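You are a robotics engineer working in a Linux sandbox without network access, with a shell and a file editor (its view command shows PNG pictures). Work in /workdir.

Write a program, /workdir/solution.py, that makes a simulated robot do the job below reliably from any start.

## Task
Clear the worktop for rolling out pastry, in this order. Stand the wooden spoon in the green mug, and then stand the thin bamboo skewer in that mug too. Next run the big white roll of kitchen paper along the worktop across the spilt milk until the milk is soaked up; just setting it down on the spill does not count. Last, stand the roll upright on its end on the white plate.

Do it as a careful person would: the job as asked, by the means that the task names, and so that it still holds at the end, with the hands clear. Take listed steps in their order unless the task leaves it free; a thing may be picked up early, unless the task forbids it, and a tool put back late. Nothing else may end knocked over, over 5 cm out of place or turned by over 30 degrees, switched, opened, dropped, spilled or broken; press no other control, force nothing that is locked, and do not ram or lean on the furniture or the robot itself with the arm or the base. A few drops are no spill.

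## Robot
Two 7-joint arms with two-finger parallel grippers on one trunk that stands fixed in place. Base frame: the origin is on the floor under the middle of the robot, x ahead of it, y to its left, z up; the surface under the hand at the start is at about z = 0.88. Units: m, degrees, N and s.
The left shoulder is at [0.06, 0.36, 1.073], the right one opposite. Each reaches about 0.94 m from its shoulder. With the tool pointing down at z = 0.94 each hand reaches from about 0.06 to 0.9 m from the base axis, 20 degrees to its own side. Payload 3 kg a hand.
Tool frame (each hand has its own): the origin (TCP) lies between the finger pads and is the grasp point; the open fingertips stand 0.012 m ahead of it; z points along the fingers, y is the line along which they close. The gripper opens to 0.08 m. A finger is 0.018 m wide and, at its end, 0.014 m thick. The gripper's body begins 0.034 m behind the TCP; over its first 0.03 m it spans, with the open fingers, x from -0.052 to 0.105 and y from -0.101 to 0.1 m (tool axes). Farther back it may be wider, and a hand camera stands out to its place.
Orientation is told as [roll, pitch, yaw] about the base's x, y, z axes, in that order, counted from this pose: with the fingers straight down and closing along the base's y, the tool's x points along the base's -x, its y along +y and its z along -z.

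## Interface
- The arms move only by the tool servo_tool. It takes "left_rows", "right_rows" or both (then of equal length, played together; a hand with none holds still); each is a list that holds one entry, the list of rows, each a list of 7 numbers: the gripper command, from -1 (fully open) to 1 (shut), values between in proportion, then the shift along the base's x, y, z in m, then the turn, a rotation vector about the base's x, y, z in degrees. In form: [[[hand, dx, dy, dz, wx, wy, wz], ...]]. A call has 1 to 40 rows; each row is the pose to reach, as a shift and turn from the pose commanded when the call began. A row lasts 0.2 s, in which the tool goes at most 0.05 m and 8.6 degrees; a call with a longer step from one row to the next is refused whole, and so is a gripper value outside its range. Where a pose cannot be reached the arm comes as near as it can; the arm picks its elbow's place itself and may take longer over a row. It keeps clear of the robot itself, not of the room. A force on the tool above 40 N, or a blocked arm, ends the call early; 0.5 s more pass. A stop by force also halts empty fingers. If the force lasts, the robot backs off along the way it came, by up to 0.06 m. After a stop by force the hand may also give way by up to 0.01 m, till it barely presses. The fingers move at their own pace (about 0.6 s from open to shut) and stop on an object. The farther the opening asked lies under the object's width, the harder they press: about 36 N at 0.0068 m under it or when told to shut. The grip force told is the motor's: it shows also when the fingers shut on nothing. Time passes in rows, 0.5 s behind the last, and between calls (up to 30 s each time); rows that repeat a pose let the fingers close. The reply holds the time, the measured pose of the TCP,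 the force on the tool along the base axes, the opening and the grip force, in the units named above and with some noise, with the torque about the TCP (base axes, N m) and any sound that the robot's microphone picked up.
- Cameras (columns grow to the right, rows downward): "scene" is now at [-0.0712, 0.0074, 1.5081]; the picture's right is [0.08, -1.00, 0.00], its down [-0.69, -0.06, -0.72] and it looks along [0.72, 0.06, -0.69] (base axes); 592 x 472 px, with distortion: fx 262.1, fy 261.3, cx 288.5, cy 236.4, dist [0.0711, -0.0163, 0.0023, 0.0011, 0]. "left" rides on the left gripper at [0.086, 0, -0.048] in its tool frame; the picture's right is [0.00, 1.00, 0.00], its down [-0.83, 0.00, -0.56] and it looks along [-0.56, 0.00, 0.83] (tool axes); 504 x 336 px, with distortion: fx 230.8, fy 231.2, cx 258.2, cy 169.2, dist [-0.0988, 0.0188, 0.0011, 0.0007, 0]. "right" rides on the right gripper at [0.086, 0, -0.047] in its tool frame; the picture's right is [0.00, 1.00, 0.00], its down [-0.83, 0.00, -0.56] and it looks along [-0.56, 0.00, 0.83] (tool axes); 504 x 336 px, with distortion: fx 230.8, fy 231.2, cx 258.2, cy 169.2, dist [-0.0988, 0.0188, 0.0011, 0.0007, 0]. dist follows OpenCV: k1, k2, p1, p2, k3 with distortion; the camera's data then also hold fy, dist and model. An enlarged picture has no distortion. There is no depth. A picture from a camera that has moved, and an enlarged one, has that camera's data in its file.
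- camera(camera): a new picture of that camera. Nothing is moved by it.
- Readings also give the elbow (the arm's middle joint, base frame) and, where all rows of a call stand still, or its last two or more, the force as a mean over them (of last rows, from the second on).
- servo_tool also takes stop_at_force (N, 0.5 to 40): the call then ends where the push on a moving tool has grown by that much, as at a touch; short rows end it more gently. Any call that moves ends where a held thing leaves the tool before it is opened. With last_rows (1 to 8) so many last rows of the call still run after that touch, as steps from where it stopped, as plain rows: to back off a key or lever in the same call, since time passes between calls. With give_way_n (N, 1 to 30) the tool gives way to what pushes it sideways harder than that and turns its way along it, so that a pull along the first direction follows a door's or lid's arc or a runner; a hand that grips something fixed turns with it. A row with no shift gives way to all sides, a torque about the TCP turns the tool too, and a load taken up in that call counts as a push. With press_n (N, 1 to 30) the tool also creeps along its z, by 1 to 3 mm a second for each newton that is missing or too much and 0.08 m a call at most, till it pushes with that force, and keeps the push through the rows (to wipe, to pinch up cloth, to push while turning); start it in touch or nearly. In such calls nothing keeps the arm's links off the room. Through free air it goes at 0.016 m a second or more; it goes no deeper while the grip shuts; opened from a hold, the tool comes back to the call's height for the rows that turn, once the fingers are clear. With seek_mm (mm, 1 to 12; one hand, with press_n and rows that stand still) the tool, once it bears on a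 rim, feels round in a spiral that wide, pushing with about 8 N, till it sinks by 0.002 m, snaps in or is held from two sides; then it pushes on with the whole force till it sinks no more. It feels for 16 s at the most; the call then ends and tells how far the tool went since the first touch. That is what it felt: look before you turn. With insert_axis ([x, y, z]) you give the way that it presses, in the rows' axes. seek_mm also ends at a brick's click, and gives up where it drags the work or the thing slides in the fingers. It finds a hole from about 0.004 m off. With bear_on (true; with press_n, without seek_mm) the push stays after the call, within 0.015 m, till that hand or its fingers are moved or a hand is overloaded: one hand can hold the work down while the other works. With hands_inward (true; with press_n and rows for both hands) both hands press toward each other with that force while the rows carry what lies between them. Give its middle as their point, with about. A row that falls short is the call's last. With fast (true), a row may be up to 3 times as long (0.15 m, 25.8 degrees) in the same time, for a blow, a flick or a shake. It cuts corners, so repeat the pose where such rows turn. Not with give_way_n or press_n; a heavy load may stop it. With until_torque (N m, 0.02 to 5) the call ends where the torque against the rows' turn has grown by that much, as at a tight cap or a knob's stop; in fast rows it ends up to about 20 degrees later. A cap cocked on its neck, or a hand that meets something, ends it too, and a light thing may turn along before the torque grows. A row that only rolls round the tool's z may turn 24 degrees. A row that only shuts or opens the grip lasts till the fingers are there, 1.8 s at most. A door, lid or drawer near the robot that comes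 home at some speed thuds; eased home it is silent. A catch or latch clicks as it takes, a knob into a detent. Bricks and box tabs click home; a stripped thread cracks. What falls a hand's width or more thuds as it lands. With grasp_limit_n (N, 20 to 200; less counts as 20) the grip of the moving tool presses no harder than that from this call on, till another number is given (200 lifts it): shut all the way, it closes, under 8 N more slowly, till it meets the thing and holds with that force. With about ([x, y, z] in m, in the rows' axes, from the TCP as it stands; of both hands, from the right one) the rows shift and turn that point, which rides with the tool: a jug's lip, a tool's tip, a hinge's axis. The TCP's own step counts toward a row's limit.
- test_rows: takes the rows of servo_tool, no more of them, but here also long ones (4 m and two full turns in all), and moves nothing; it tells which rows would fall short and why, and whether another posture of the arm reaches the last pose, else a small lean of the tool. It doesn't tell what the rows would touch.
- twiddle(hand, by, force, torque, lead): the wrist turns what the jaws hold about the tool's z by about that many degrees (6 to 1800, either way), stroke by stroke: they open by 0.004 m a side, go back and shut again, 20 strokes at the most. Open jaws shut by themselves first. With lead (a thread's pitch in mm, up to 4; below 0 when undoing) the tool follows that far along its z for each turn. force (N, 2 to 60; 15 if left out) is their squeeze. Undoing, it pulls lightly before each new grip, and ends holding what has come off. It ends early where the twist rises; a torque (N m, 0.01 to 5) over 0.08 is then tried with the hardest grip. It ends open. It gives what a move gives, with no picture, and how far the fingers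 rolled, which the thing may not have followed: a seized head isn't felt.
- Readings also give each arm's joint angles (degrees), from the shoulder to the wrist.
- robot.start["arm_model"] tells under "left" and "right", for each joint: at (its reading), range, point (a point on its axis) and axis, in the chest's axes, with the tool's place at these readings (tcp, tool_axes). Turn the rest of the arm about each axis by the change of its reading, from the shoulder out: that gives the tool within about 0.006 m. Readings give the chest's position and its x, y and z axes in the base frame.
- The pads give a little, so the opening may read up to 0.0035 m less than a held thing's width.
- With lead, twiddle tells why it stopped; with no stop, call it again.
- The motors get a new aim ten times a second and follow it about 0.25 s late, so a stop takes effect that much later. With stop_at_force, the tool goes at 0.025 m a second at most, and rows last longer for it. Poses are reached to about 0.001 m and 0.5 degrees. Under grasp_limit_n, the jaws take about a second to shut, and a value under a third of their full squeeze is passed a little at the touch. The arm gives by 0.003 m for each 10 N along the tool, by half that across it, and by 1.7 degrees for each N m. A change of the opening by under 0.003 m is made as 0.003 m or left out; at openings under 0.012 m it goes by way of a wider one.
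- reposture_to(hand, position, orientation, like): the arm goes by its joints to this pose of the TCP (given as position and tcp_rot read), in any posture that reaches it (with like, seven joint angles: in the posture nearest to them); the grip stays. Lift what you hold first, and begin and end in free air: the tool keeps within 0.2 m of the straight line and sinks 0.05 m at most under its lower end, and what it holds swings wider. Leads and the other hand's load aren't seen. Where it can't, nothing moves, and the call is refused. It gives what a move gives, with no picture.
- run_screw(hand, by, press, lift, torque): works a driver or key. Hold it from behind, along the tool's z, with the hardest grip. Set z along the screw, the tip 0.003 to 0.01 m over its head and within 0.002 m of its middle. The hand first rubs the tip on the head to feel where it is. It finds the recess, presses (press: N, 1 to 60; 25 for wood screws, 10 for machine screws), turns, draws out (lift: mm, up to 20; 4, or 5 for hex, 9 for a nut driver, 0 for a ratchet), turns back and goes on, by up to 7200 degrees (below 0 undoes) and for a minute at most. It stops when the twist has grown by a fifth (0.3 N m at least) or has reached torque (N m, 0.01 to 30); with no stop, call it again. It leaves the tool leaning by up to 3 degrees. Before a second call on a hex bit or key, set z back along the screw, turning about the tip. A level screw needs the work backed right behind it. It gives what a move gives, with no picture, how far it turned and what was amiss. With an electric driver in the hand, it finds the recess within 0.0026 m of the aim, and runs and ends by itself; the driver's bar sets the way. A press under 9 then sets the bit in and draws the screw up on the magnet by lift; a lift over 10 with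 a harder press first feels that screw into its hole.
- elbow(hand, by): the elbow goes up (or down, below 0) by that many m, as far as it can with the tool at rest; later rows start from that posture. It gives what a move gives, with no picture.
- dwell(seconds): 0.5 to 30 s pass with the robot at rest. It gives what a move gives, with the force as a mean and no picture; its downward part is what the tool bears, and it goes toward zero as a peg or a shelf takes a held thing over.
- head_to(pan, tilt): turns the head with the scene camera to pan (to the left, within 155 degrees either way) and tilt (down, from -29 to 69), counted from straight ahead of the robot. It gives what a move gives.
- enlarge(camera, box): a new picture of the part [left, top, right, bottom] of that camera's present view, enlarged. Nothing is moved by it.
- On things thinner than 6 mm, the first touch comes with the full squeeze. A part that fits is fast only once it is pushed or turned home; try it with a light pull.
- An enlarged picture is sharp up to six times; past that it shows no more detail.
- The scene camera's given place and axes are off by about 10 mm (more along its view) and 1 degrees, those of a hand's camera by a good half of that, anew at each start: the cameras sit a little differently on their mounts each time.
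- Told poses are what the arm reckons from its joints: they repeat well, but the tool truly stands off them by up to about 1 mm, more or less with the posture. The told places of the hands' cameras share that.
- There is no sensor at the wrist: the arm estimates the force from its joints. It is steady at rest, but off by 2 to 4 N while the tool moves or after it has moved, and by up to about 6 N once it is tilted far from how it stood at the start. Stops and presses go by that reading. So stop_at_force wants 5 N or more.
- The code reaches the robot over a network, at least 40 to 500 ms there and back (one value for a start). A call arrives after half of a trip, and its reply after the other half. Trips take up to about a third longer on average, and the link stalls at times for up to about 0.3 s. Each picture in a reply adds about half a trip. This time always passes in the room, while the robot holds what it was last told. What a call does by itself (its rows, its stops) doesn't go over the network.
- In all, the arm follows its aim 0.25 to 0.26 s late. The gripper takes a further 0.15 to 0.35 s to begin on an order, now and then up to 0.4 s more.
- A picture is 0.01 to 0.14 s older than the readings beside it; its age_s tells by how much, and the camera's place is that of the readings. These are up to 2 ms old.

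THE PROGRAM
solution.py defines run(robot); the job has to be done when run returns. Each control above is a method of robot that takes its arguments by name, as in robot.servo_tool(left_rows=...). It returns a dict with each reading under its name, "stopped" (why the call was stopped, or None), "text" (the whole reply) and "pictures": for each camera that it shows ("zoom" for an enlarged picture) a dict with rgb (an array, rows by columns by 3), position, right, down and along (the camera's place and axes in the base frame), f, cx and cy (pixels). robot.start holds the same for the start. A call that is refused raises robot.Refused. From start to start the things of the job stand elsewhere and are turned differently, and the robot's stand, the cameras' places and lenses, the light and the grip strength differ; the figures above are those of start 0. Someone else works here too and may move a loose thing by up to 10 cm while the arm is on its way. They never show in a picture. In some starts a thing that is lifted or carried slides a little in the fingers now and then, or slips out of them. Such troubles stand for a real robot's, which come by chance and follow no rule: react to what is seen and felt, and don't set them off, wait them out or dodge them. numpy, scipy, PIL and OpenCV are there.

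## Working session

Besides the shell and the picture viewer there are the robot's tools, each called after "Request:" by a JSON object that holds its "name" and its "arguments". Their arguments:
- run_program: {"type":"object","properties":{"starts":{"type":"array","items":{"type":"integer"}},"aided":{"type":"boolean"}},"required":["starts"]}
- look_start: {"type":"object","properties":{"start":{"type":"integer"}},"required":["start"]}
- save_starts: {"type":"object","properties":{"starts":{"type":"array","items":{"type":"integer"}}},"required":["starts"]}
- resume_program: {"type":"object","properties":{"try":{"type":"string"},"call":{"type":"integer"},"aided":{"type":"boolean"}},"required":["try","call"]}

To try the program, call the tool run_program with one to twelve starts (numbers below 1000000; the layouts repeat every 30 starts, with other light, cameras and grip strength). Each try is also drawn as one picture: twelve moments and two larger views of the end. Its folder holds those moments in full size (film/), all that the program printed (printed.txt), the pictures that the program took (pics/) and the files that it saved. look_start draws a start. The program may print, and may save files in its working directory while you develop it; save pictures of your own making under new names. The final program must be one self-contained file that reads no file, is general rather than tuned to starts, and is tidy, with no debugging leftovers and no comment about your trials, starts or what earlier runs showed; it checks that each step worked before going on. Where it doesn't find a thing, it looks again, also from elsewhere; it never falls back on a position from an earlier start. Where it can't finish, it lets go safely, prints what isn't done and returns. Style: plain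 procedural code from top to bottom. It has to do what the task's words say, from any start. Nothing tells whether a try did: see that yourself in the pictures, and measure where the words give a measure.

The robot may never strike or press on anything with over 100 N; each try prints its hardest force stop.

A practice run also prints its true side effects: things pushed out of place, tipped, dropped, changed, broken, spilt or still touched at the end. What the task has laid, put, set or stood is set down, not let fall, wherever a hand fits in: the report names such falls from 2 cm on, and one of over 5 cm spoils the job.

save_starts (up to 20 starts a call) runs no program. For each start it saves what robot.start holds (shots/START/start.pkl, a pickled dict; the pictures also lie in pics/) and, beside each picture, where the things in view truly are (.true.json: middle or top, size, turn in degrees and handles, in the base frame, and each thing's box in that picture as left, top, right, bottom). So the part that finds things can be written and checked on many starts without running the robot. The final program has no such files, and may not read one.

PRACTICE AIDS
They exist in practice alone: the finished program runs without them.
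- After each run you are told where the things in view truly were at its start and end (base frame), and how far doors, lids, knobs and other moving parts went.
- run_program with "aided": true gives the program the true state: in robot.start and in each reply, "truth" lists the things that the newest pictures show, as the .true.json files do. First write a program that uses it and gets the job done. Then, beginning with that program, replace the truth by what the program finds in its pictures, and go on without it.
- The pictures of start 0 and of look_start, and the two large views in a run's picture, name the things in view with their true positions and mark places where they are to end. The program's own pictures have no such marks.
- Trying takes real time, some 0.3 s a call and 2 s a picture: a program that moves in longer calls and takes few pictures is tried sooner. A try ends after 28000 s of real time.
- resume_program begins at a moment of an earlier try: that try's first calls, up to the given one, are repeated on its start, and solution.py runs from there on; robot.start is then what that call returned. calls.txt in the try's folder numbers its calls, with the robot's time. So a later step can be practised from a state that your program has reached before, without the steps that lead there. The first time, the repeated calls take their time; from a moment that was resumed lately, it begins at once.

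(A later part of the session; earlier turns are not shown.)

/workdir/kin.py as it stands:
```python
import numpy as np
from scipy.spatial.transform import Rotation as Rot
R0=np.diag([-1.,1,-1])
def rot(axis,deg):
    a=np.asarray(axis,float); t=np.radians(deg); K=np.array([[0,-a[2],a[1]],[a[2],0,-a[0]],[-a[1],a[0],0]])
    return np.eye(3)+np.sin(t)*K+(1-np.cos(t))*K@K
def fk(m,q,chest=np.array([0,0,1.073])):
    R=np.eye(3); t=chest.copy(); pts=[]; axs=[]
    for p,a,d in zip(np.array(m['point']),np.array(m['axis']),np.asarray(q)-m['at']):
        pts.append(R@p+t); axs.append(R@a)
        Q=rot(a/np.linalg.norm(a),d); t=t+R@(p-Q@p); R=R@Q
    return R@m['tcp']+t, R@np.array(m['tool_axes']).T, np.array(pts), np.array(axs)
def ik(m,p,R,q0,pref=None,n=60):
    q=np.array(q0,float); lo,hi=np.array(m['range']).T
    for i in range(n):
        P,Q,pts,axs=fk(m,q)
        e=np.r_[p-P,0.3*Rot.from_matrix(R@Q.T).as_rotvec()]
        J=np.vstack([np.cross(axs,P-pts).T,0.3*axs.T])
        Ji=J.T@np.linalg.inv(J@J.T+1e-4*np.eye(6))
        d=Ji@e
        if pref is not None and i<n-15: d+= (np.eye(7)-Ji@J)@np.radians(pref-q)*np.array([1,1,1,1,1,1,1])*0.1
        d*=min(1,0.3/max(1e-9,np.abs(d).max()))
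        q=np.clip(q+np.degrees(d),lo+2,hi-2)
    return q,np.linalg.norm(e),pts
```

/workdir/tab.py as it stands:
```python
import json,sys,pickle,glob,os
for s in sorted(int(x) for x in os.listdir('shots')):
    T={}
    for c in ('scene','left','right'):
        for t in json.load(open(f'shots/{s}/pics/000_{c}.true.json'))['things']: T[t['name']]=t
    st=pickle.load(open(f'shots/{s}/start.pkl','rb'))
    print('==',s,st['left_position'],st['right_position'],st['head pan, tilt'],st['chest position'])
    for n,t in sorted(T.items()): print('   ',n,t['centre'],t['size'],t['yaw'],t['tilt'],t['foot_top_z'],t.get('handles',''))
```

```bash
cd /workdir && cut -c1-260 runs/011_start37/log.txt | tail -n 110; ls runs/011_start37; cat kin.py | head -60; python3 tab.py | cut -c1-220
```

```text
116.9 attempt skewer False False
118.4     l [0.8271, 0.4051, 1.2099] [0.2, 31.5, 150.7] F [2.3, 0.3, 0.5] op 0.04 q [38, 58, -92, 69, 89, 88, 119] 
119.6     l [0.8132, 0.4133, 1.2374] [0.0, 31.6, 150.7] F [3.5, -0.2, 0.1] op 0.04 q [38, 57, -95, 69, 89, 91, 119]  left hand out of reach, approached as far as the arm can: row 3 (row 3: joint 7 at its end (1 is at the shoulder); short by 0.013 m and 0.0 deg
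120.6     l [0.8125, 0.413, 1.2376] [-0.5, 31.3, 150.5] F [3.3, -1.0, -1.1] op 0.04 q [38, 59, -97, 69, 90, 92, 119]  left hand out of reach, approached as far as the arm can: row 2 (row 2: joint 7 at its end (1 is at the shoulder); short by 0.012 m and 6.0 de
121.6 lying skewer [[0.574  0.1511 0.882 ] [0.6005 0.3483 0.882 ]]
123.3     l [0.8125, 0.4127, 1.2375] [-0.5, 31.3, 150.4] F [1.5, -0.7, -1.7] op 0.036 q [38, 57, -95, 69, 88, 90, 119] 
124.4     l [0.8114, 0.413, 1.2372] [-0.2, 30.9, 150.6] F [1.7, -0.2, -1.3] op 0.036 q [38, 58, -97, 68, 90, 92, 119]  left hand out of reach, approached as far as the arm can: row 2 (row 2: joint 7 at its end (1 is at the shoulder); short by 0.012 m and 6.0 d
124.4 lying skewer [[0.5739 0.1512 0.882 ] [0.6003 0.3485 0.882 ]]
125.9     l [0.81, 0.4124, 1.2371] [-0.7, 30.6, 150.3] F [1.6, -1.9, -1.3] op 0.036 q [39, 58, -97, 69, 90, 92, 119]  left hand out of reach, approached as far as the arm can: row 2 (row 2: joint 7 at its end (1 is at the shoulder); short by 0.012 m and 6.0 de
125.9 lying skewer [[0.5739 0.1514 0.882 ] [0.6002 0.3486 0.882 ]]
127.4     l [0.8091, 0.4126, 1.237] [-0.3, 30.2, 150.5] F [2.2, -1.3, 0.4] op 0.036 q [38, 58, -97, 69, 89, 93, 119]  left hand out of reach, approached as far as the arm can: row 2 (row 2: joint 7 at its end (1 is at the shoulder); short by 0.012 m and 6.0 de
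127.4 lying skewer [[0.5738 0.1515 0.882 ] [0.6003 0.3488 0.882 ]]
128.9     l [0.8085, 0.4124, 1.2364] [-0.3, 30.2, 150.5] F [1.6, -1.0, 0.2] op 0.036 q [38, 58, -97, 69, 89, 93, 119]  left hand out of reach, approached as far as the arm can: row 2 (row 2: joint 7 at its end (1 is at the shoulder); short by 0.011 m and 6.0 d
128.9 lying skewer [[0.5745 0.1507 0.882 ] [0.599  0.3482 0.882 ]]
130.5     l [0.8075, 0.4128, 1.2363] [-0.5, 29.5, 150.0] F [1.6, -1.5, -0.1] op 0.036 q [38, 58, -97, 68, 89, 93, 118]  left hand out of reach, approached as far as the arm can: row 2 (row 2: joint 7 at its end (1 is at the shoulder); short by 0.011 m and 6.0 
130.5 lying skewer [[0.574  0.1519 0.882 ] [0.6006 0.3491 0.882 ]]
132.1     l [0.806, 0.4124, 1.2363] [-0.6, 28.8, 149.9] F [2.5, -0.6, -0.8] op 0.036 q [38, 59, -98, 68, 90, 94, 119]  left hand out of reach, approached as far as the arm can: row 2 (row 2: joint 7 at its end (1 is at the shoulder); short by 0.014 m and 7.0 d
132.1 lying skewer [[0.5737 0.151  0.882 ] [0.6002 0.3483 0.882 ]]
133.6     l [0.805, 0.4123, 1.2363] [-0.6, 28.8, 149.9] F [2.8, -0.7, -0.2] op 0.036 q [38, 59, -98, 68, 89, 94, 118]  left hand out of reach, approached as far as the arm can: row 2 (row 2: joint 7 at its end (1 is at the shoulder); short by 0.014 m and 7.0 d
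133.6 attempt skewer False False
135.1     l [0.805, 0.4123, 1.2363] [-0.6, 28.8, 149.9] F [2.7, -0.7, -0.3] op 0.04 q [38, 59, -98, 68, 89, 94, 118] 
136.1     l [0.7992, 0.4138, 1.2495] [-0.6, 28.8, 149.9] F [2.9, -1.1, -1.6] op 0.04 q [38, 58, -99, 68, 88, 95, 119]  left hand out of reach, approached as far as the arm can: row 2 (row 2: joint 7 at its end (1 is at the shoulder); short by 0.015 m and 0.0 d
137.1     l [0.7968, 0.4125, 1.2495] [-0.9, 27.6, 149.4] F [2.8, 0.4, -0.6] op 0.04 q [38, 58, -99, 67, 88, 96, 119]  left hand out of reach, approached as far as the arm can: row 2 (row 2: joint 7 at its end (1 is at the shoulder); short by 0.013 m and 6.0 de
138.1 lying skewer [[0.5743 0.1521 0.882 ] [0.5992 0.3496 0.882 ]]
139.8     l [0.7968, 0.4127, 1.2495] [-0.9, 27.6, 149.4] F [2.8, 0.4, -0.6] op 0.036 q [38, 58, -99, 67, 88, 96, 119] 
140.8     l [0.795, 0.4116, 1.2497] [-1.0, 26.9, 148.8] F [2.9, 0.6, 0.4] op 0.036 q [38, 58, -99, 67, 87, 97, 118]  left hand out of reach, approached as far as the arm can: row 2 (row 2: joint 7 at its end (1 is at the shoulder); short by 0.013 m and 6.0 deg
140.8 lying skewer [[0.5742 0.1503 0.882 ] [0.599  0.3477 0.882 ]]
142.4     l [0.7932, 0.4102, 1.2497] [-1.2, 26.2, 148.8] F [3.4, -1.1, -0.1] op 0.036 q [38, 58, -99, 67, 86, 97, 119]  left hand out of reach, approached as far as the arm can: row 2 (row 2: joint 7 at its end (1 is at the shoulder); short by 0.012 m and 6.0 
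142.4 lying skewer [[0.574  0.1514 0.882 ] [0.6006 0.3486 0.882 ]]
143.9     l [0.7915, 0.4092, 1.2488] [-1.3, 25.1, 148.7] F [2.5, -0.2, -0.9] op 0.036 q [38, 60, -102, 66, 88, 99, 119]  left hand out of reach, approached as far as the arm can: row 2 (row 2: joint 7 at its end (1 is at the shoulder); short by 0.012 m and 6.0
143.9 lying skewer [[0.5737 0.1506 0.882 ] [0.599  0.348  0.882 ]]
145.5     l [0.7893, 0.4079, 1.249] [-1.0, 24.7, 148.3] F [1.4, -0.5, -0.7] op 0.036 q [38, 60, -101, 66, 88, 100, 119]  left hand out of reach, approached as far as the arm can: row 2 (row 2: joint 7 at its end (1 is at the shoulder); short by 0.011 m and 6.0
145.5 lying skewer [[0.5746 0.1516 0.882 ] [0.5994 0.3491 0.882 ]]
147.0     l [0.7876, 0.4079, 1.2487] [-1.2, 23.6, 148.3] F [2.6, -0.2, 0.1] op 0.036 q [37, 61, -103, 66, 89, 101, 119]  left hand out of reach, approached as far as the arm can: row 2 (row 2: joint 7 at its end (1 is at the shoulder); short by 0.011 m and 5.0
147.0 lying skewer [[0.5739 0.1519 0.882 ] [0.6003 0.3491 0.882 ]]
148.6     l [0.7858, 0.4076, 1.2485] [-1.3, 22.9, 148.2] F [2.4, 0.8, -1.3] op 0.036 q [38, 61, -104, 65, 88, 102, 119]  left hand out of reach, approached as far as the arm can: row 2 (row 2: joint 7 at its end (1 is at the shoulder); short by 0.011 m and 5.0
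148.6 lying skewer [[0.5743 0.1511 0.882 ] [0.5994 0.3485 0.882 ]]
150.2     l [0.7839, 0.4074, 1.2488] [-1.0, 22.5, 148.3] F [2.7, -1.2, -0.1] op 0.036 q [37, 62, -105, 65, 90, 103, 119]  left hand out of reach, approached as far as the arm can: row 2 (row 2: joint 7 at its end (1 is at the shoulder); short by 0.01 m and 5.0
150.2 attempt skewer False False
151.8     l [0.7839, 0.4073, 1.2487] [-1.4, 22.2, 148.2] F [2.6, -1.0, -0.7] op 0.04 q [37, 62, -106, 65, 90, 103, 119] 
152.6     l [0.782, 0.4071, 1.2544] [-1.4, 22.2, 147.6] F [3.5, -0.6, -2.5] op 0.04 q [36, 64, -108, 64, 93, 106, 119]  left hand out of reach, approached as far as the arm can: row 1 (row 1: joint 7 at its end (1 is at the shoulder); short by 0.008 m and 0.0 
153.7     l [0.78, 0.407, 1.2548] [-1.6, 21.5, 147.6] F [4.2, -0.1, -0.5] op 0.04 q [36, 64, -108, 64, 92, 106, 119]  left hand out of reach, approached as far as the arm can: row 2 (row 2: joint 7 at its end (1 is at the shoulder); short by 0.013 m and 7.0 de
154.6 lying skewer [[0.5741 0.1513 0.882 ] [0.599  0.3487 0.882 ]]
156.4     l [0.7802, 0.4068, 1.2548] [-1.5, 21.5, 147.6] F [2.5, -0.9, -0.4] op 0.036 q [37, 62, -106, 64, 90, 105, 119] 
157.4     l [0.7771, 0.4065, 1.2546] [-1.3, 20.3, 147.7] F [1.8, -1.3, -0.7] op 0.036 q [36, 62, -106, 64, 89, 106, 119]  left hand out of reach, approached as far as the arm can: row 2 (row 2: joint 7 at its end (1 is at the shoulder); short by 0.013 m and 6.
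157.4 lying skewer [[0.574  0.1514 0.882 ] [0.6005 0.3486 0.882 ]]
158.9     l [0.7753, 0.4065, 1.254] [-1.4, 19.7, 147.7] F [0.2, -0.5, -0.5] op 0.036 q [37, 62, -106, 64, 88, 106, 119]  left hand out of reach, approached as far as the arm can: row 2 (row 2: joint 7 at its end (1 is at the shoulder); short by 0.011 m and 6.0
158.9 lying skewer [[0.5743 0.1515 0.882 ] [0.5991 0.3489 0.882 ]]
160.5     l [0.7736, 0.406, 1.254] [-1.5, 19.0, 147.6] F [2.3, -1.8, -1.3] op 0.036 q [37, 62, -107, 63, 88, 106, 119]  left hand out of reach, approached as far as the arm can: row 2 (row 2: joint 7 at its end (1 is at the shoulder); short by 0.011 m and 6.0 
160.5 lying skewer [[0.574  0.1516 0.882 ] [0.6006 0.3488 0.882 ]]
162.1     l [0.7711, 0.4065, 1.2537] [-1.3, 18.0, 147.4] F [2.0, -0.2, -1.1] op 0.036 q [36, 62, -107, 63, 88, 108, 119]  left hand out of reach, approached as far as the arm can: row 2 (row 2: joint 7 at its end (1 is at the shoulder); short by 0.01 m and 6.0
162.1 lying skewer [[0.5742 0.1518 0.882 ] [0.5989 0.3493 0.882 ]]
163.6     l [0.7693, 0.4045, 1.2534] [-1.5, 17.0, 146.8] F [2.4, -0.6, 0.3] op 0.036 q [35, 66, -112, 62, 93, 111, 118]  left hand out of reach, approached as far as the arm can: row 2 (row 2: joint 7 at its end (1 is at the shoulder); short by 0.009 m and 5.0
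163.6 lying skewer [[0.5744 0.152  0.882 ] [0.599  0.3494 0.882 ]]
165.2     l [0.7666, 0.4038, 1.2525] [-1.4, 15.5, 146.9] F [2.2, -0.8, -1.2] op 0.036 q [34, 66, -112, 61, 92, 112, 119]  left hand out of reach, approached as far as the arm can: row 2 (row 2: joint 7 at its end (1 is at the shoulder); short by 0.009 m and 4.
165.2 lying skewer [[0.5741 0.1521 0.882 ] [0.6006 0.3493 0.882 ]]
166.7     l [0.764, 0.4021, 1.2528] [-1.2, 14.4, 146.9] F [2.6, -0.5, -0.7] op 0.036 q [34, 65, -112, 60, 91, 113, 119]  left hand out of reach, approached as far as the arm can: row 2 (row 2: joint 7 at its end (1 is at the shoulder); short by 0.007 m and 4.0
166.7 attempt skewer False False
168.4     l [0.7639, 0.4021, 1.253] [-1.4, 14.2, 146.5] F [2.0, -0.6, -0.1] op 0.04 q [34, 65, -112, 60, 91, 113, 119] 
169.2     l [0.7623, 0.4009, 1.2568] [-1.5, 14.2, 146.5] F [1.9, 0.2, -0.2] op 0.04 q [34, 66, -114, 60, 93, 114, 119]  left hand out of reach, approached as far as the arm can: row 1 (row 1: joint 7 at its end (1 is at the shoulder); short by 0.011 m and 0.0 
170.2     l [0.7594, 0.4005, 1.256] [-1.6, 12.8, 146.5] F [2.0, 0.1, 1.3] op 0.04 q [34, 66, -114, 59, 92, 115, 119]  left hand out of reach, approached as far as the arm can: row 2 (row 2: joint 7 at its end (1 is at the shoulder); short by 0.012 m and 6.0 de
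171.2 lying skewer [[0.5744 0.1512 0.882 ] [0.5992 0.3486 0.882 ]]
173.1     l [0.7592, 0.4006, 1.2563] [-1.6, 12.8, 145.9] F [1.1, -0.5, -0.3] op 0.036 q [34, 65, -112, 59, 90, 114, 118] 
174.1     l [0.7566, 0.4005, 1.2564] [-1.4, 11.7, 146.0] F [2.0, -1.4, 0.8] op 0.036 q [34, 65, -112, 58, 89, 115, 118]  left hand out of reach, approached as far as the arm can: row 2 (row 2: joint 7 at its end (1 is at the shoulder); short by 0.01 m and 5.0 
174.1 lying skewer [[0.5741 0.1514 0.882 ] [0.5991 0.3488 0.882 ]]
175.7     l [0.7548, 0.3992, 1.2553] [-1.2, 10.6, 146.1] F [2.0, -0.9, -0.2] op 0.036 q [33, 65, -112, 57, 88, 115, 119]  left hand out of reach, approached as far as the arm can: row 2 (row 2: joint 7 at its end (1 is at the shoulder); short by 0.008 m and 5.
175.7 lying skewer [[0.5744 0.1515 0.882 ] [0.5993 0.3489 0.882 ]]
177.3     l [0.7516, 0.3983, 1.2551] [-1.3, 9.2, 145.5] F [2.2, 0.1, 1.3] op 0.036 q [33, 65, -112, 56, 88, 116, 118]  left hand out of reach, approached as far as the arm can: row 2 (row 2: joint 7 at its end (1 is at the shoulder); short by 0.007 m and 4.0 d
177.3 lying skewer [[0.5739 0.1507 0.882 ] [0.5991 0.3481 0.882 ]]
178.9     l [0.7499, 0.3971, 1.2542] [-1.1, 8.1, 145.6] F [1.7, -0.1, 0.0] op 0.036 q [33, 64, -112, 55, 87, 117, 119]  left hand out of reach, approached as far as the arm can: row 2 (row 2: joint 7 at its end (1 is at the shoulder); short by 0.005 m and 3.0 
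178.9 lying skewer [[0.574  0.1518 0.882 ] [0.6006 0.349  0.882 ]]
180.4     l [0.7462, 0.3968, 1.2534] [-0.9, 6.3, 145.6] F [0.9, 0.4, 0.0] op 0.036 q [32, 64, -112, 54, 86, 118, 119]  left hand out of reach, approached as far as the arm can: row 2 (row 2: joint 7 at its end (1 is at the shoulder); short by 0.004 m and 3.0 d
180.4 lying skewer [[0.5739 0.151  0.882 ] [0.6003 0.3482 0.882 ]]
181.9     l [0.7445, 0.3954, 1.2534] [-0.7, 5.2, 145.1] F [0.4, -0.9, -0.1] op 0.036 q [32, 64, -112, 52, 86, 119, 119]  left hand out of reach, approached as far as the arm can: row 2 (row 2: joint 7 at its end (1 is at the shoulder); short by 0.008 m and 5.0
181.9 lying skewer [[0.5741 0.1512 0.882 ] [0.5992 0.3486 0.882 ]]
183.5     l [0.7433, 0.3958, 1.2526] [-0.7, 4.6, 145.1] F [0.6, -1.2, -0.3] op 0.036 q [31, 65, -114, 52, 88, 121, 119]  left hand out of reach, approached as far as the arm can: row 2 (row 2: joint 7 at its end (1 is at the shoulder); short by 0.004 m and 5.0
183.5 attempt skewer False False
185.1     l [0.7433, 0.3958, 1.2526] [-0.7, 4.6, 145.1] F [0.6, -1.1, -0.2] op 0.04 q [31, 65, -114, 52, 88, 121, 119] 
186.0     l [0.7422, 0.3955, 1.2546] [-0.7, 4.6, 145.1] F [1.4, -0.2, -0.3] op 0.04 q [31, 65, -114, 52, 88, 121, 119]  left hand out of reach, approached as far as the arm can: row 1 (row 1: joint 7 at its end (1 is at the shoulder); short by 0.013 m and 0.0 
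187.0     l [0.7413, 0.3953, 1.2544] [-0.8, 3.9, 145.1] F [1.4, -0.8, -1.0] op 0.04 q [30, 65, -114, 51, 87, 121, 119]  left hand out of reach, approached as far as the arm can: row 2 (row 2: joint 7 at its end (1 is at the shoulder); short by 0.004 m and 4.0 
187.9 lying skewer [[0.5742 0.1513 0.882 ] [0.599  0.3488 0.882 ]]
189.7     l [0.7414, 0.3951, 1.2548] [-1.0, 3.7, 144.7] F [1.3, -1.4, -0.3] op 0.036 q [30, 65, -114, 51, 87, 121, 119] 
190.7     l [0.7394, 0.3941, 1.2539] [-0.8, 2.6, 144.8] F [0.6, -0.3, 0.2] op 0.036 q [30, 65, -114, 50, 86, 122, 119]  left hand out of reach, approached as far as the arm can: row 2 (row 2: joint 7 at its end (1 is at the shoulder); short by 0.004 m and 3.0 
190.7 lying skewer [[0.5741 0.1515 0.882 ] [0.5993 0.3489 0.882 ]]
195.5     l [0.5778, 0.1846, 0.9998] [0.0, 0.3, 82.5] F [0.7, -0.8, 0.2] op 0.036 q [92, 83, -104, 118, 77, 99, 56] 
195.5 lying skewer [[0.574  0.1527 0.882 ] [0.5994 0.35   0.882 ]]
198.4     l [0.5791, 0.1866, 0.9147] [0.1, -0.2, 82.5] F [-0.5, -1.1, -0.4] op 0.036 q [94, 82, -93, 121, 81, 88, 55] 
198.4 low look [[0.5737 0.1492 0.882 ] [0.599  0.3466 0.882 ]]
200.5     l [0.5781, 0.1865, 0.896] [0.1, -0.2, 82.5] F [0.1, -1.2, -0.2] op 0.036 q [94, 82, -91, 121, 83, 86, 55] 
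202.1     l [0.5782, 0.1864, 0.8924] [0.0, 0.3, 83.0] F [0.2, -1.7, -0.4] op 0.036 q [94, 82, -90, 121, 83, 86, 56] stopped in row 5 (left hand): the force on the tool changed by as much as was asked; the commanded pose now lies on the row's line, as far along
203.9     l [0.5782, 0.1864, 0.8924] [0.0, 0.3, 83.0] F [0.0, -1.7, -0.6] op 0.0025 q [94, 82, -90, 121, 83, 86, 56] 
205.6     l [0.578, 0.1866, 0.9225] [0.0, 0.3, 83.0] F [1.2, -1.2, 1.2] op 0.0025 q [94, 80, -93, 121, 80, 88, 56] 
209.6     l [0.6674, 0.3458, 1.0095] [-0.1, -0.1, 89.7] F [-0.2, -1.7, -0.3] op 0.0025 q [68, 74, -97, 105, 72, 93, 51] 
216.1     l [0.6668, 0.3459, 1.135] [171.9, 89.9, -47.2] F [4.0, 0.5, -0.4] op 0.0025 q [88, 12, -101, 134, 125, 70, 46] 
216.1 locate mug [0.9633 0.3767 0.975 ] 0.9
216.1 held skewer (array([-0.1688,  0.    ,  0.0102]), array([ 1.    , -0.    ,  0.0096]))
218.9     l [0.768, 0.3634, 1.1785] [-89.3, 89.8, 51.5] F [3.9, 1.3, -0.1] op 0.0 q [52, 26, -70, 113, 128, 72, 59] stopped in row 9 (left hand): the held thing left the tool; the commanded pose is now the measured one heard: thud, thud
< truncated lines 98-182 >
...507, 0.882] [0.2, 0.004, 0.003] -82.0 0 [0.88, 0.883] 
    kitchen roll [0.663, -0.071, 0.995] [0.112, 0.112, 0.23] -150.0 0 [0.88, 1.11] 
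    mug [0.883, 0.032, 0.927] [0.116, 0.078, 0.095] 5.0 0 [0.88, 0.975] [[0.936, 0.037, 0.935]]
    side plate [0.662, -0.292, 0.89] [0.2, 0.197, 0.02] -8.0 0 [0.88, 0.9] 
    wooden spoon [0.693, 0.371, 0.888] [0.299, 0.048, 0.016] 93.0 0 [0.88, 0.896] [[0.696, 0.311, 0.886]]
== 6 [0.4749, 0.2655, 1.1869] [0.5641, -0.1151, 1.2796] [3.4, 37.0] [-0.0, 0.0002, 1.073]
    bamboo skewer [0.56, 0.278, 0.882] [0.2, 0.004, 0.003] 94.0 0 [0.88, 0.883] 
    kitchen roll [0.644, -0.062, 0.995] [0.112, 0.112, 0.23] 47.0 0 [0.88, 1.11] 
    mug [0.817, 0.107, 0.927] [0.116, 0.078, 0.095] 75.0 0 [0.88, 0.975] [[0.831, 0.159, 0.935]]
    side plate [0.69, -0.3, 0.89] [0.2, 0.197, 0.02] -90.0 0 [0.88, 0.9] 
    wooden spoon [0.629, 0.568, 0.888] [0.299, 0.048, 0.016] 96.0 0 [0.88, 0.896] [[0.635, 0.509, 0.886]]
== 7 [0.4728, 0.3506, 1.2161] [0.5303, -0.0767, 1.2662] [6.1, 43.4] [0.0001, -0.0002, 1.073]
    bamboo skewer [0.587, 0.25, 0.882] [0.2, 0.004, 0.003] -97.0 0 [0.88, 0.883] 
    kitchen roll [0.679, -0.105, 0.995] [0.112, 0.112, 0.23] -169.0 0 [0.88, 1.11] 
    mug [0.978, 0.366, 0.927] [0.116, 0.078, 0.095] -41.0 0 [0.88, 0.975] [[1.018, 0.331, 0.935]]
    side plate [0.69, -0.3, 0.89] [0.2, 0.197, 0.02] -90.0 0 [0.88, 0.9] 
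    wooden spoon [0.693, 0.414, 0.888] [0.299, 0.048, 0.016] -88.0 0 [0.88, 0.896] [[0.691, 0.473, 0.886]]
== 8 [0.431, 0.3134, 1.201] [0.6417, -0.1569, 1.1953] [0.7, 35.8] [0.0, 0.0001, 1.073]
    bamboo skewer [0.624, 0.261, 0.882] [0.2, 0.004, 0.003] 34.0 0 [0.88, 0.883] 
    kitchen roll [0.713, -0.09, 0.995] [0.112, 0.112, 0.23] 28.0 0 [0.88, 1.11] 
    loaf tin [0.955, -0.145, 0.915] [0.25, 0.13, 0.07] 2.0 0 [0.88, 0.95] 
    mug [0.821, 0.104, 0.927] [0.116, 0.078, 0.095] 176.0 0 [0.88, 0.975] [[0.768, 0.108, 0.935]]
    pastry brush [0.93, -0.245, 0.886] [0.206, 0.036, 0.011] -2.0 0 [0.88, 0.891] [[0.891, -0.244, 0.885]]
    side plate [0.69, -0.3, 0.89] [0.2, 0.197, 0.02] -90.0 0 [0.88, 0.9] 
    wooden spoon [0.701, 0.517, 0.888] [0.299, 0.048, 0.016] 87.0 0 [0.88, 0.896] [[0.697, 0.458, 0.886]]
== 9 [0.5083, 0.3351, 1.2228] [0.6382, -0.1423, 1.1972] [-1.7, 31.1] [0.0001, -0.0001, 1.0731]
    bamboo skewer [0.673, 0.503, 0.882] [0.2, 0.004, 0.003] 89.0 0 [0.88, 0.883] 
    kitchen roll [0.737, -0.081, 0.995] [0.112, 0.112, 0.23] -99.0 0 [0.88, 1.11] 
    loaf tin [0.955, -0.145, 0.915] [0.25, 0.13, 0.07] 2.0 0 [0.88, 0.95] 
    mug [0.84, 0.152, 0.927] [0.116, 0.078, 0.095] -90.0 0 [0.88, 0.975] [[0.84, 0.098, 0.935]]
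    pastry brush [0.93, -0.245, 0.886] [0.206, 0.036, 0.011] -2.0 0 [0.88, 0.891] [[0.891, -0.244, 0.885]]
    side plate [0.69, -0.3, 0.89] [0.2, 0.197, 0.02] -90.0 0 [0.88, 0.9] 
    wooden spoon [0.726, 0.387, 0.888] [0.299, 0.048, 0.016] -86.0 0 [0.88, 0.896] [[0.722, 0.446, 0.886]]
== 10 [0.4985, 0.1869, 1.28] [0.5693, -0.2246, 1.2111] [4.5, 32.8] [0.0, 0.0, 1.0732]
    bamboo skewer [0.665, 0.154, 0.882] [0.2, 0.004, 0.003] 24.0 0 [0.88, 0.883] 
    kitchen roll [0.71, -0.125, 0.995] [0.112, 0.112, 0.23] 20.0 0 [0.88, 1.11] 
    mug [0.84, 0.102, 0.927] [0.116, 0.078, 0.095] -90.0 0 [0.88, 0.975] [[0.84, 0.048, 0.935]]
    side plate [0.69, -0.35, 0.89] [0.2, 0.197, 0.02] -90.0 0 [0.88, 0.9] 
    wooden spoon [0.672, 0.357, 0.888] [0.299, 0.048, 0.016] -64.0 0 [0.88, 0.896] [[0.646, 0.411, 0.886]]
== 11 [0.5934, 0.2803, 1.2708] [0.4752, -0.2199, 1.1977] [3.1, 45.7] [0.0001, 0.0001, 1.073]
    bamboo skewer [0.661, 0.195, 0.882] [0.2, 0.004, 0.003] -2.0 0 [0.88, 0.883] 
    kitchen roll [0.692, -0.133, 0.995] [0.112, 0.112, 0.23] 92.0 0 [0.88, 1.11] 
    mug [0.789, 0.015, 0.927] [0.116, 0.078, 0.095] -121.0 0 [0.88, 0.975] [[0.761, -0.031, 0.935]]
    side plate [0.594, -0.323, 0.89] [0.2, 0.197, 0.02] -174.0 0 [0.88, 0.9] 
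    teaspoon [0.8, 0.26, 0.887] [0.14, 0.029, 0.014] -82.0 0 [0.88, 0.894] [[0.797, 0.279, 0.887]]
    wooden spoon [0.661, 0.372, 0.888] [0.299, 0.048, 0.016] -101.0 0 [0.88, 0.896] [[0.672, 0.43, 0.886]]
== 12 [0.5735, 0.3991, 1.2751] [0.5822, -0.096, 1.2721] [3.7, 39.2] [0.0001, -0.0, 1.0729]
    bamboo skewer [0.537, 0.37, 0.882] [0.2, 0.004, 0.003] 87.0 0 [0.88, 0.883] 
    kitchen roll [0.607, -0.048, 0.995] [0.112, 0.112, 0.23] 148.0 0 [0.88, 1.11] 
    mug [0.782, 0.176, 0.927] [0.116, 0.078, 0.095] -65.0 0 [0.88, 0.975] [[0.805, 0.127, 0.935]]
    side plate [0.578, -0.243, 0.89] [0.2, 0.197, 0.02] -177.0 0 [0.88, 0.9] 
    wooden spoon [0.649, 0.471, 0.888] [0.299, 0.048, 0.016] 87.0 0 [0.88, 0.896] [[0.645, 0.412, 0.886]]
== 13 [0.5887, 0.2792, 1.2647] [0.4704, -0.1197, 1.2442] [-2.0, 46.1] [-0.0, 0.0, 1.0731]
    bamboo skewer [0.629, 0.343, 0.882] [0.2, 0.004, 0.003] -79.0 0 [0.88, 0.883] 
    kitchen roll [0.612, -0.09, 0.995] [0.112, 0.112, 0.23] -84.0 0 [0.88, 1.11] 
    mug [0.817, 0.102, 0.927] [0.116, 0.078, 0.095] -172.0 0 [0.88, 0.975] [[0.764, 0.095, 0.935]]
    side plate [0.69, -0.3, 0.89] [0.2, 0.197, 0.02] -90.0 0 [0.88, 0.9] 
    wooden spoon [0.713, 0.438, 0.888] [0.299, 0.048, 0.016] -89.0 0 [0.88, 0.896] [[0.712, 0.497, 0.886]]
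== 14 [0.5269, 0.3781, 1.2202] [0.6292, -0.1571, 1.2438] [-3.2, 32.1] [-0.0, 0.0, 1.0729]
    bamboo skewer [0.658, 0.448, 0.882] [0.2, 0.004, 0.003] 83.0 0 [0.88, 0.883] 
    kitchen roll [0.689, -0.065, 0.995] [0.112, 0.112, 0.23] 83.0 0 [0.88, 1.11] 
    mug [0.826, 0.09, 0.927] [0.116, 0.078, 0.095] 107.0 0 [0.88, 0.975] [[0.81, 0.141, 0.935]]
    side plate [0.69, -0.3, 0.89] [0.2, 0.197, 0.02] -90.0 0 [0.88, 0.9] 
    wooden spoon [0.75, 0.42, 0.888] [0.299, 0.048, 0.016] -90.0 0 [0.88, 0.896] [[0.751, 0.479, 0.886]]
== 15 [0.5254, 0.4203, 1.2847] [0.5885, -0.1332, 1.2008] [8.4, 43.5] [-0.0001, -0.0, 1.073]
    bamboo skewer [0.594, 0.553, 0.882] [0.2, 0.004, 0.003] 68.0 0 [0.88, 0.883] 
    kitchen roll [0.626, -0.047, 0.995] [0.112, 0.112, 0.23] -162.0 0 [0.88, 1.11] 
    loaf tin [0.905, -0.095, 0.915] [0.25, 0.13, 0.07] 2.0 0 [0.88, 0.95] 
    mug [0.792, 0.164, 0.927] [0.116, 0.078, 0.095] -77.0 0 [0.88, 0.975] [[0.805, 0.112, 0.935]]
    pastry brush [0.88, -0.195, 0.886] [0.206, 0.036, 0.011] -2.0 0 [0.88, 0.891] [[0.841, -0.194, 0.885]]
    side plate [0.64, -0.25, 0.89] [0.2, 0.197, 0.02] -90.0 0 [0.88, 0.9] 
    wooden spoon [0.679, 0.53, 0.888] [0.299, 0.048, 0.016] 87.0 0 [0.88, 0.896] [[0.675, 0.471, 0.886]]
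== 16 [0.486, 0.2011, 1.2687] [0.5856, -0.1657, 1.2339] [3.3, 27.7] [-0.0, -0.0001, 1.0729]
    bamboo skewer [0.643, 0.321, 0.882] [0.2, 0.004, 0.003] -87.0 0 [0.88, 0.883] 
    kitchen roll [0.69, -0.13, 0.995] [0.112, 0.112, 0.23] 139.0 0 [0.88, 1.11] 
    mug [0.876, 0.077, 0.927] [0.116, 0.078, 0.095] -57.0 0 [0.88, 0.975] [[0.905, 0.032, 0.935]]
    side plate [0.745, -0.338, 0.89] [0.2, 0.197, 0.02] -1.0 0 [0.88, 0.9] 
    wooden spoon [0.781, 0.328, 0.888] [0.299, 0.048, 0.016] 85.0 0 [0.88, 0.896] [[0.776, 0.269, 0.886]]
== 17 [0.4717, 0.2185, 1.2908] [0.5144, -0.1607, 1.1899] [5.3, 28.2] [0.0, -0.0001, 1.0729]
    bamboo skewer [0.667, 0.213, 0.882] [0.2, 0.004, 0.003] 2.0 0 [0.88, 0.883] 
    kitchen roll [0.711, -0.127, 0.995] [0.112, 0.112, 0.23] -7.0 0 [0.88, 1.11] 
    mug [0.835, 0.097, 0.927] [0.116, 0.078, 0.095] 166.0 0 [0.88, 0.975] [[0.783, 0.11, 0.935]]
    side plate [0.69, -0.35, 0.89] [0.2, 0.197, 0.02] -90.0 0 [0.88, 0.9] 
    wooden spoon [0.719, 0.57, 0.888] [0.299, 0.048, 0.016] 85.0 0 [0.88, 0.896] [[0.714, 0.511, 0.886]]
== 18 [0.5374, 0.2991, 1.294] [0.6247, -0.1747, 1.2009] [3.7, 40.4] [0.0001, 0.0, 1.073]
    bamboo skewer [0.598, 0.41, 0.882] [0.2, 0.004, 0.003] 66.0 0 [0.88, 0.883] 
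    kitchen roll [0.605, -0.112, 0.995] [0.112, 0.112, 0.23] 28.0 0 [0.88, 1.11] 
    loaf tin [0.955, -0.195, 0.915] [0.25, 0.13, 0.07] 2.0 0 [0.88, 0.95] 
    mug [0.888, -0.01, 0.927] [0.116, 0.078, 0.095] -89.0 0 [0.88, 0.975] [[0.889, -0.064, 0.935]]
    side plate [0.69, -0.35, 0.89] [0.2, 0.197, 0.02] -90.0 0 [0.88, 0.9] 
    wooden spoon [0.696, 0.312, 0.888] [0.299, 0.048, 0.016] 90.0 0 [0.88, 0.896] [[0.696, 0.252, 0.886]]
== 19 [0.581, 0.3722, 1.1919] [0.5187, -0.1555, 1.2272] [-1.2, 41.2] [-0.0, -0.0002, 1.0732]
    bamboo skewer [0.648, 0.467, 0.882] [0.2, 0.004, 0.003] 119.0 0 [0.88, 0.883] 
    kitchen roll [0.677, -0.125, 0.995] [0.112, 0.112, 0.23] 1.0 0 [0.88, 1.11] 
    mug [0.818, 0.101, 0.927] [0.116, 0.078, 0.095] 15.0 0 [0.88, 0.975] [[0.87, 0.115, 0.935]]
    side plate [0.69, -0.3, 0.89] [0.2, 0.197, 0.02] -90.0 0 [0.88, 0.9] 
    teaspoon [0.85, 0.31, 0.887] [0.14, 0.029, 0.014] -82.0 0 [0.88, 0.894] [[0.847, 0.329, 0.887]]
    whisk [0.835, 0.56, 0.907] [0.289, 0.056, 0.053] -87.0 0 [0.88, 0.933] [[0.829, 0.64, 0.894]]
    wooden spoon [0.75, 0.42, 0.888] [0.299, 0.048, 0.016] -90.0 0 [0.88, 0.896] [[0.751, 0.479, 0.886]]
== 20 [0.4787, 0.3303, 1.2896] [0.6376, -0.204, 1.2271] [9.4, 39.8] [-0.0003, 0.0001, 1.0731]
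    bamboo skewer [0.592, 0.375, 0.882] [0.2, 0.004, 0.003] 72.0 0 [0.88, 0.883] 
    kitchen roll [0.732, -0.085, 0.995] [0.112, 0.112, 0.23] -113.0 0 [0.88, 1.11] 
    mug [0.84, 0.152, 0.927] [0.116, 0.078, 0.095] -90.0 0 [0.88, 0.975] [[0.84, 0.098, 0.935]]
    side plate [0.627, -0.279, 0.89] [0.2, 0.197, 0.02] -180.0 0 [0.88, 0.9] 
    wooden spoon [0.699, 0.305, 0.888] [0.299, 0.048, 0.016] -81.0 0 [0.88, 0.896] [[0.691, 0.364, 0.886]]
== 21 [0.4447, 0.2897, 1.2082] [0.6156, -0.1737, 1.2185] [3.8, 37.1] [0.0001, 0.0002, 1.0729]
    bamboo skewer [0.573, 0.378, 0.882] [0.2, 0.004, 0.003] 89.0 0 [0.88, 0.883] 
    kitchen roll [0.668, -0.017, 0.995] [0.112, 0.112, 0.23] -101.0 0 [0.88, 1.11] 
    loaf tin [0.905, -0.095, 0.915] [0.25, 0.13, 0.07] 2.0 0 [0.88, 0.95] 
    mug [0.79, 0.186, 0.927] [0.116, 0.078, 0.095] -5.0 0 [0.88, 0.975] [[0.843, 0.181, 0.935]]
    pastry brush [0.88, -0.195, 0.886] [0.206, 0.036, 0.011] -2.0 0 [0.88, 0.891] [[0.841, -0.194, 0.885]]
    side plate [0.637, -0.227, 0.89] [0.2, 0.197, 0.02] -3.0 0 [0.88, 0.9] 
    wooden spoon [0.648, 0.399, 0.888] [0.299, 0.048, 0.016] 84.0 0 [0.88, 0.896] [[0.642, 0.34, 0.886]]
== 22 [0.5547, 0.3326, 1.2008] [0.5749, -0.2577, 1.2139] [-8.3, 37.4] [0.0, 0.0001, 1.0729]
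    bamboo skewer [0.624, 0.235, 0.882] [0.2, 0.004, 0.003] -81.0 0 [0.88, 0.883] 
    kitchen roll [0.614, -0.118, 0.995] [0.112, 0.112, 0.23] -175.0 0 [0.88, 1.11] 
    mug [0.781, -0.022, 0.927] [0.116, 0.078, 0.095] 147.0 0 [0.88, 0.975] [[0.736, 0.006, 0.935]]
    side plate [0.604, -0.315, 0.89] [0.2, 0.197, 0.02] -82.0 0 [0.88, 0.9] 
    teaspoon [0.8, 0.26, 0.887] [0.14, 0.029, 0.014] -82.0 0 [0.88, 0.894] [[0.797, 0.279, 0.887]]
    whisk [0.785, 0.51, 0.907] [0.289, 0.056, 0.053] -87.0 0 [0.88, 0.933] [[0.779, 0.59, 0.894]]
    wooden spoon [0.685, 0.457, 0.888] [0.299, 0.048, 0.016] -89.0 0 [0.88, 0.896] [[0.684, 0.516, 0.886]]
== 23 [0.5667, 0.4037, 1.2546] [0.5615, -0.1832, 1.2642] [11.0, 46.5] [0.0001, -0.0, 1.073]
    bamboo skewer [0.624, 0.264, 0.882] [0.2, 0.004, 0.003] -83.0 0 [0.88, 0.883] 
    kitchen roll [0.666, -0.061, 0.995] [0.112, 0.112, 0.23] -68.0 0 [0.88, 1.11] 
    mug [0.769, 0.115, 0.927] [0.116, 0.078, 0.095] -71.0 0 [0.88, 0.975] [[0.786, 0.064, 0.935]]
    side plate [0.64, -0.3, 0.89] [0.2, 0.197, 0.02] -90.0 0 [0.88, 0.9] 
    wooden spoon [0.598, 0.62, 0.888] [0.299, 0.048, 0.016] -132.0 0 [0.88, 0.896] [[0.638, 0.664, 0.886]]
== 24 [0.4535, 0.1725, 1.2874] [0.4681, -0.1266, 1.2877] [1.8, 33.6] [0.0, -0.0, 1.0732]
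    bamboo skewer [0.696, 0.297, 0.882] [0.2, 0.004, 0.003] 97.0 0 [0.88, 0.883] 
    kitchen roll [0.649, -0.166, 0.995] [0.112, 0.112, 0.23] 5.0 0 [0.88, 1.11] 
    mug [0.806, 0.082, 0.927] [0.116, 0.078, 0.095] 82.0 0 [0.88, 0.975] [[0.813, 0.135, 0.935]]
    side plate [0.69, -0.35, 0.89] [0.2, 0.197, 0.02] -90.0 0 [0.88, 0.9] 
    wooden spoon [0.605, 0.322, 0.888] [0.299, 0.048, 0.016] -69.0 0 [0.88, 0.896] [[0.584, 0.378, 0.886]]
== 25 [0.5578, 0.2954, 1.2198] [0.4604, -0.1544, 1.2933] [-2.6, 31.9] [-0.0, -0.0001, 1.073]
    bamboo skewer [0.628, 0.337, 0.882] [0.2, 0.004, 0.003] -77.0 0 [0.88, 0.883] 
    kitchen roll [0.703, -0.127, 0.995] [0.112, 0.112, 0.23] 146.0 0 [0.88, 1.11] 
    mug [0.812, 0.064, 0.927] [0.116, 0.078, 0.095] -60.0 0 [0.88, 0.975] [[0.839, 0.018, 0.935]]
    side plate [0.696, -0.341, 0.89] [0.2, 0.197, 0.02] -179.0 0 [0.88, 0.9] 
    teaspoon [0.85, 0.26, 0.887] [0.14, 0.029, 0.014] -82.0 0 [0.88, 0.894] [[0.847, 0.279, 0.887]]
    wooden spoon [0.721, 0.32, 0.888] [0.299, 0.048, 0.016] 102.0 0 [0.88, 0.896] [[0.733, 0.262, 0.886]]
== 26 [0.5218, 0.2839, 1.2392] [0.5633, -0.201, 1.2828] [-2.6, 35.9] [-0.0002, -0.0, 1.073]
    bamboo skewer [0.564, 0.328, 0.882] [0.2, 0.004, 0.003] -61.0 0 [0.88, 0.883] 
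    kitchen roll [0.623, -0.123, 0.995] [0.112, 0.112, 0.23] 173.0 0 [0.88, 1.11] 
    mug [0.779, 0.098, 0.927] [0.116, 0.078, 0.095] -167.0 0 [0.88, 0.975] [[0.726, 0.086, 0.935]]
    side plate [0.64, -0.3, 0.89] [0.2, 0.197, 0.02] -90.0 0 [0.88, 0.9] 
    wooden spoon [0.669, 0.328, 0.888] [0.299, 0.048, 0.016] -93.0 0 [0.88, 0.896] [[0.673, 0.387, 0.886]]
== 27 [0.5891, 0.3459, 1.2085] [0.5165, -0.099, 1.2063] [7.1, 36.0] [-0.0, 0.0001, 1.0729]
    bamboo skewer [0.659, 0.436, 0.882] [0.2, 0.004, 0.003] 105.0 0 [0.88, 0.883] 
    kitchen roll [0.703, -0.079, 0.995] [0.112, 0.112, 0.23] -68.0 0 [0.88, 1.11] 
    mug [0.817, 0.151, 0.927] [0.116, 0.078, 0.095] 89.0 0 [0.88, 0.975] [[0.819, 0.204, 0.935]]
    side plate [0.659, -0.274, 0.89] [0.2, 0.197, 0.02] -93.0 0 [0.88, 0.9] 
    teaspoon [0.85, 0.31, 0.887] [0.14, 0.029, 0.014] -82.0 0 [0.88, 0.894] [[0.847, 0.329, 0.887]]
    wooden spoon [0.733, 0.448, 0.888] [0.299, 0.048, 0.016] 85.0 0 [0.88, 0.896] [[0.728, 0.389, 0.886]]
== 28 [0.5013, 0.302, 1.2917] [0.6021, -0.1625, 1.2777] [6.4, 33.3] [-0.0, 0.0001, 1.073]
    bamboo skewer [0.644, 0.38, 0.882] [0.2, 0.004, 0.003] -123.0 0 [0.88, 0.883] 
    kitchen roll [0.653, -0.216, 0.995] [0.112, 0.112, 0.23] 14.0 0 [0.88, 1.11] 
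    mug [0.818, 0.11, 0.927] [0.116, 0.078, 0.095] -13.0 0 [0.88, 0.975] [[0.871, 0.098, 0.935]]
    side plate [0.886, -0.394, 0.89] [0.2, 0.197, 0.02] 95.0 0 [0.88, 0.9] 
    wooden spoon [0.737, 0.481, 0.888] [0.299, 0.048, 0.016] -95.0 0 [0.88, 0.896] [[0.742, 0.54, 0.886]]
== 29 [0.5966, 0.3288, 1.2566] [0.4997, -0.1558, 1.2961] [4.0, 44.1] [0.0001, 0.0, 1.073]
    bamboo skewer [0.58, 0.2, 0.882] [0.2, 0.004, 0.003] -163.0 0 [0.88, 0.883] 
    kitchen roll [0.575, -0.074, 0.995] [0.112, 0.112, 0.23] -29.0 0 [0.88, 1.11] 
    mug [0.775, 0.12, 0.927] [0.116, 0.078, 0.095] 112.0 0 [0.88, 0.975] [[0.755, 0.17, 0.935]]
    side plate [0.635, -0.277, 0.89] [0.2, 0.197, 0.02] 90.0 0 [0.88, 0.9] 
    teaspoon [0.8, 0.31, 0.887] [0.14, 0.029, 0.014] -82.0 0 [0.88, 0.894] [[0.797, 0.329, 0.887]]
    wooden spoon [0.559, 0.415, 0.888] [0.299, 0.048, 0.016] 75.0 0 [0.88, 0.896] [[0.544, 0.357, 0.886]]
```

```bash
cd /workdir && awk '$1>216' runs/011_start37/log.txt | cut -c1-250 ; ls runs/011_start37 runs/011_start37/film; cat runs/011_start37/printed.txt; cat kin.py
```

```text
216.1     l [0.6668, 0.3459, 1.135] [171.9, 89.9, -47.2] F [4.0, 0.5, -0.4] op 0.0025 q [88, 12, -101, 134, 125, 70, 46] 
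216.1 locate mug [0.9633 0.3767 0.975 ] 0.9
216.1 held skewer (array([-0.1688,  0.    ,  0.0102]), array([ 1.    , -0.    ,  0.0096]))
218.9     l [0.768, 0.3634, 1.1785] [-89.3, 89.8, 51.5] F [3.9, 1.3, -0.1] op 0.0 q [52, 26, -70, 113, 128, 72, 59] stopped in row 9 (left hand): the held thing left the tool; the commanded pose is now the measured one heard: thud, thud
218.9 attempt skewer True False
220.5     l [0.7676, 0.3631, 1.1788] [-115.2, 89.7, 25.7] F [3.5, 1.6, 0.7] op 0.04 q [52, 26, -70, 113, 128, 72, 59] 
222.9     l [0.682, 0.4324, 1.1881] [-113.6, 89.8, 27.3] F [4.7, 1.3, -0.3] op 0.04 q [72, 10, -95, 125, 114, 73, 54] 
222.9 locate mug [0.9642 0.3775 0.975 ] 1.2
222.9 standing skewer [-0.4316 -0.      0.    ]
222.9 stands skewer None
229.5     l [0.6603, 0.4288, 1.2185] [0.2, -2.8, 85.3] F [0.4, -0.1, -0.2] op 0.04 q [59, 36, -90, 85, 34, 93, 57] 
234.5     l [0.5996, 0.4207, 1.2396] [0.2, -10.0, -60.0] F [1.5, -0.8, 0.2] op 0.04 q [105, 12, -121, 101, 20, 83, -78] 
235.3     l [0.5996, 0.4187, 1.2401] [-0.3, -9.8, -59.9] F [1.4, -0.8, 0.4] op 0.04 q [105, 11, -121, 100, 19, 84, -78] 
235.3 locate mug [0.964  0.3774 0.975 ] 0.2
235.3 standing skewer [-0.465 -0.     0.   ]
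235.3 stands skewer None
235.3 lying skewer [[0.9461 0.0361 0.882 ] [0.8327 0.1996 0.882 ]]
runs/011_start37:
calls.txt
film
film.png
log.txt
pics
printed.txt
solution.py
stand_skewer_222.pkl
stand_skewer_235.pkl
stand_spoon_102.pkl
survey.pkl

runs/011_start37/film:
00_0s.png
01_17s.png
02_32s.png
03_64s.png
04_84s.png
05_100s.png
06_114s.png
07_135s.png
08_159s.png
09_187s.png
10_210s.png
11_238s.png
Not done: stand the skewer in the mug; soak up the milk; stand the roll on the plate
import numpy as np
from scipy.spatial.transform import Rotation as Rot
R0=np.diag([-1.,1,-1])
def rot(axis,deg):
    a=np.asarray(axis,float); t=np.radians(deg); K=np.array([[0,-a[2],a[1]],[a[2],0,-a[0]],[-a[1],a[0],0]])
    return np.eye(3)+np.sin(t)*K+(1-np.cos(t))*K@K
def fk(m,q,chest=np.array([0,0,1.073])):
    R=np.eye(3); t=chest.copy(); pts=[]; axs=[]
    for p,a,d in zip(np.array(m['point']),np.array(m['axis']),np.asarray(q)-m['at']):
        pts.append(R@p+t); axs.append(R@a)
        Q=rot(a/np.linalg.norm(a),d); t=t+R@(p-Q@p); R=R@Q
    return R@m['tcp']+t, R@np.array(m['tool_axes']).T, np.array(pts), np.array(axs)
def ik(m,p,R,q0,pref=None,n=60):
    q=np.array(q0,float); lo,hi=np.array(m['range']).T
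    for i in range(n):
        P,Q,pts,axs=fk(m,q)
        e=np.r_[p-P,0.3*Rot.from_matrix(R@Q.T).as_rotvec()]
        J=np.vstack([np.cross(axs,P-pts).T,0.3*axs.T])
        Ji=J.T@np.linalg.inv(J@J.T+1e-4*np.eye(6))
        d=Ji@e
        if pref is not None and i<n-15: d+= (np.eye(7)-Ji@J)@np.radians(pref-q)*np.array([1,1,1,1,1,1,1])*0.1
        d*=min(1,0.3/max(1e-9,np.abs(d).max()))
        q=np.clip(q+np.degrees(d),lo+2,hi-2)
    return q,np.linalg.norm(e),pts
```

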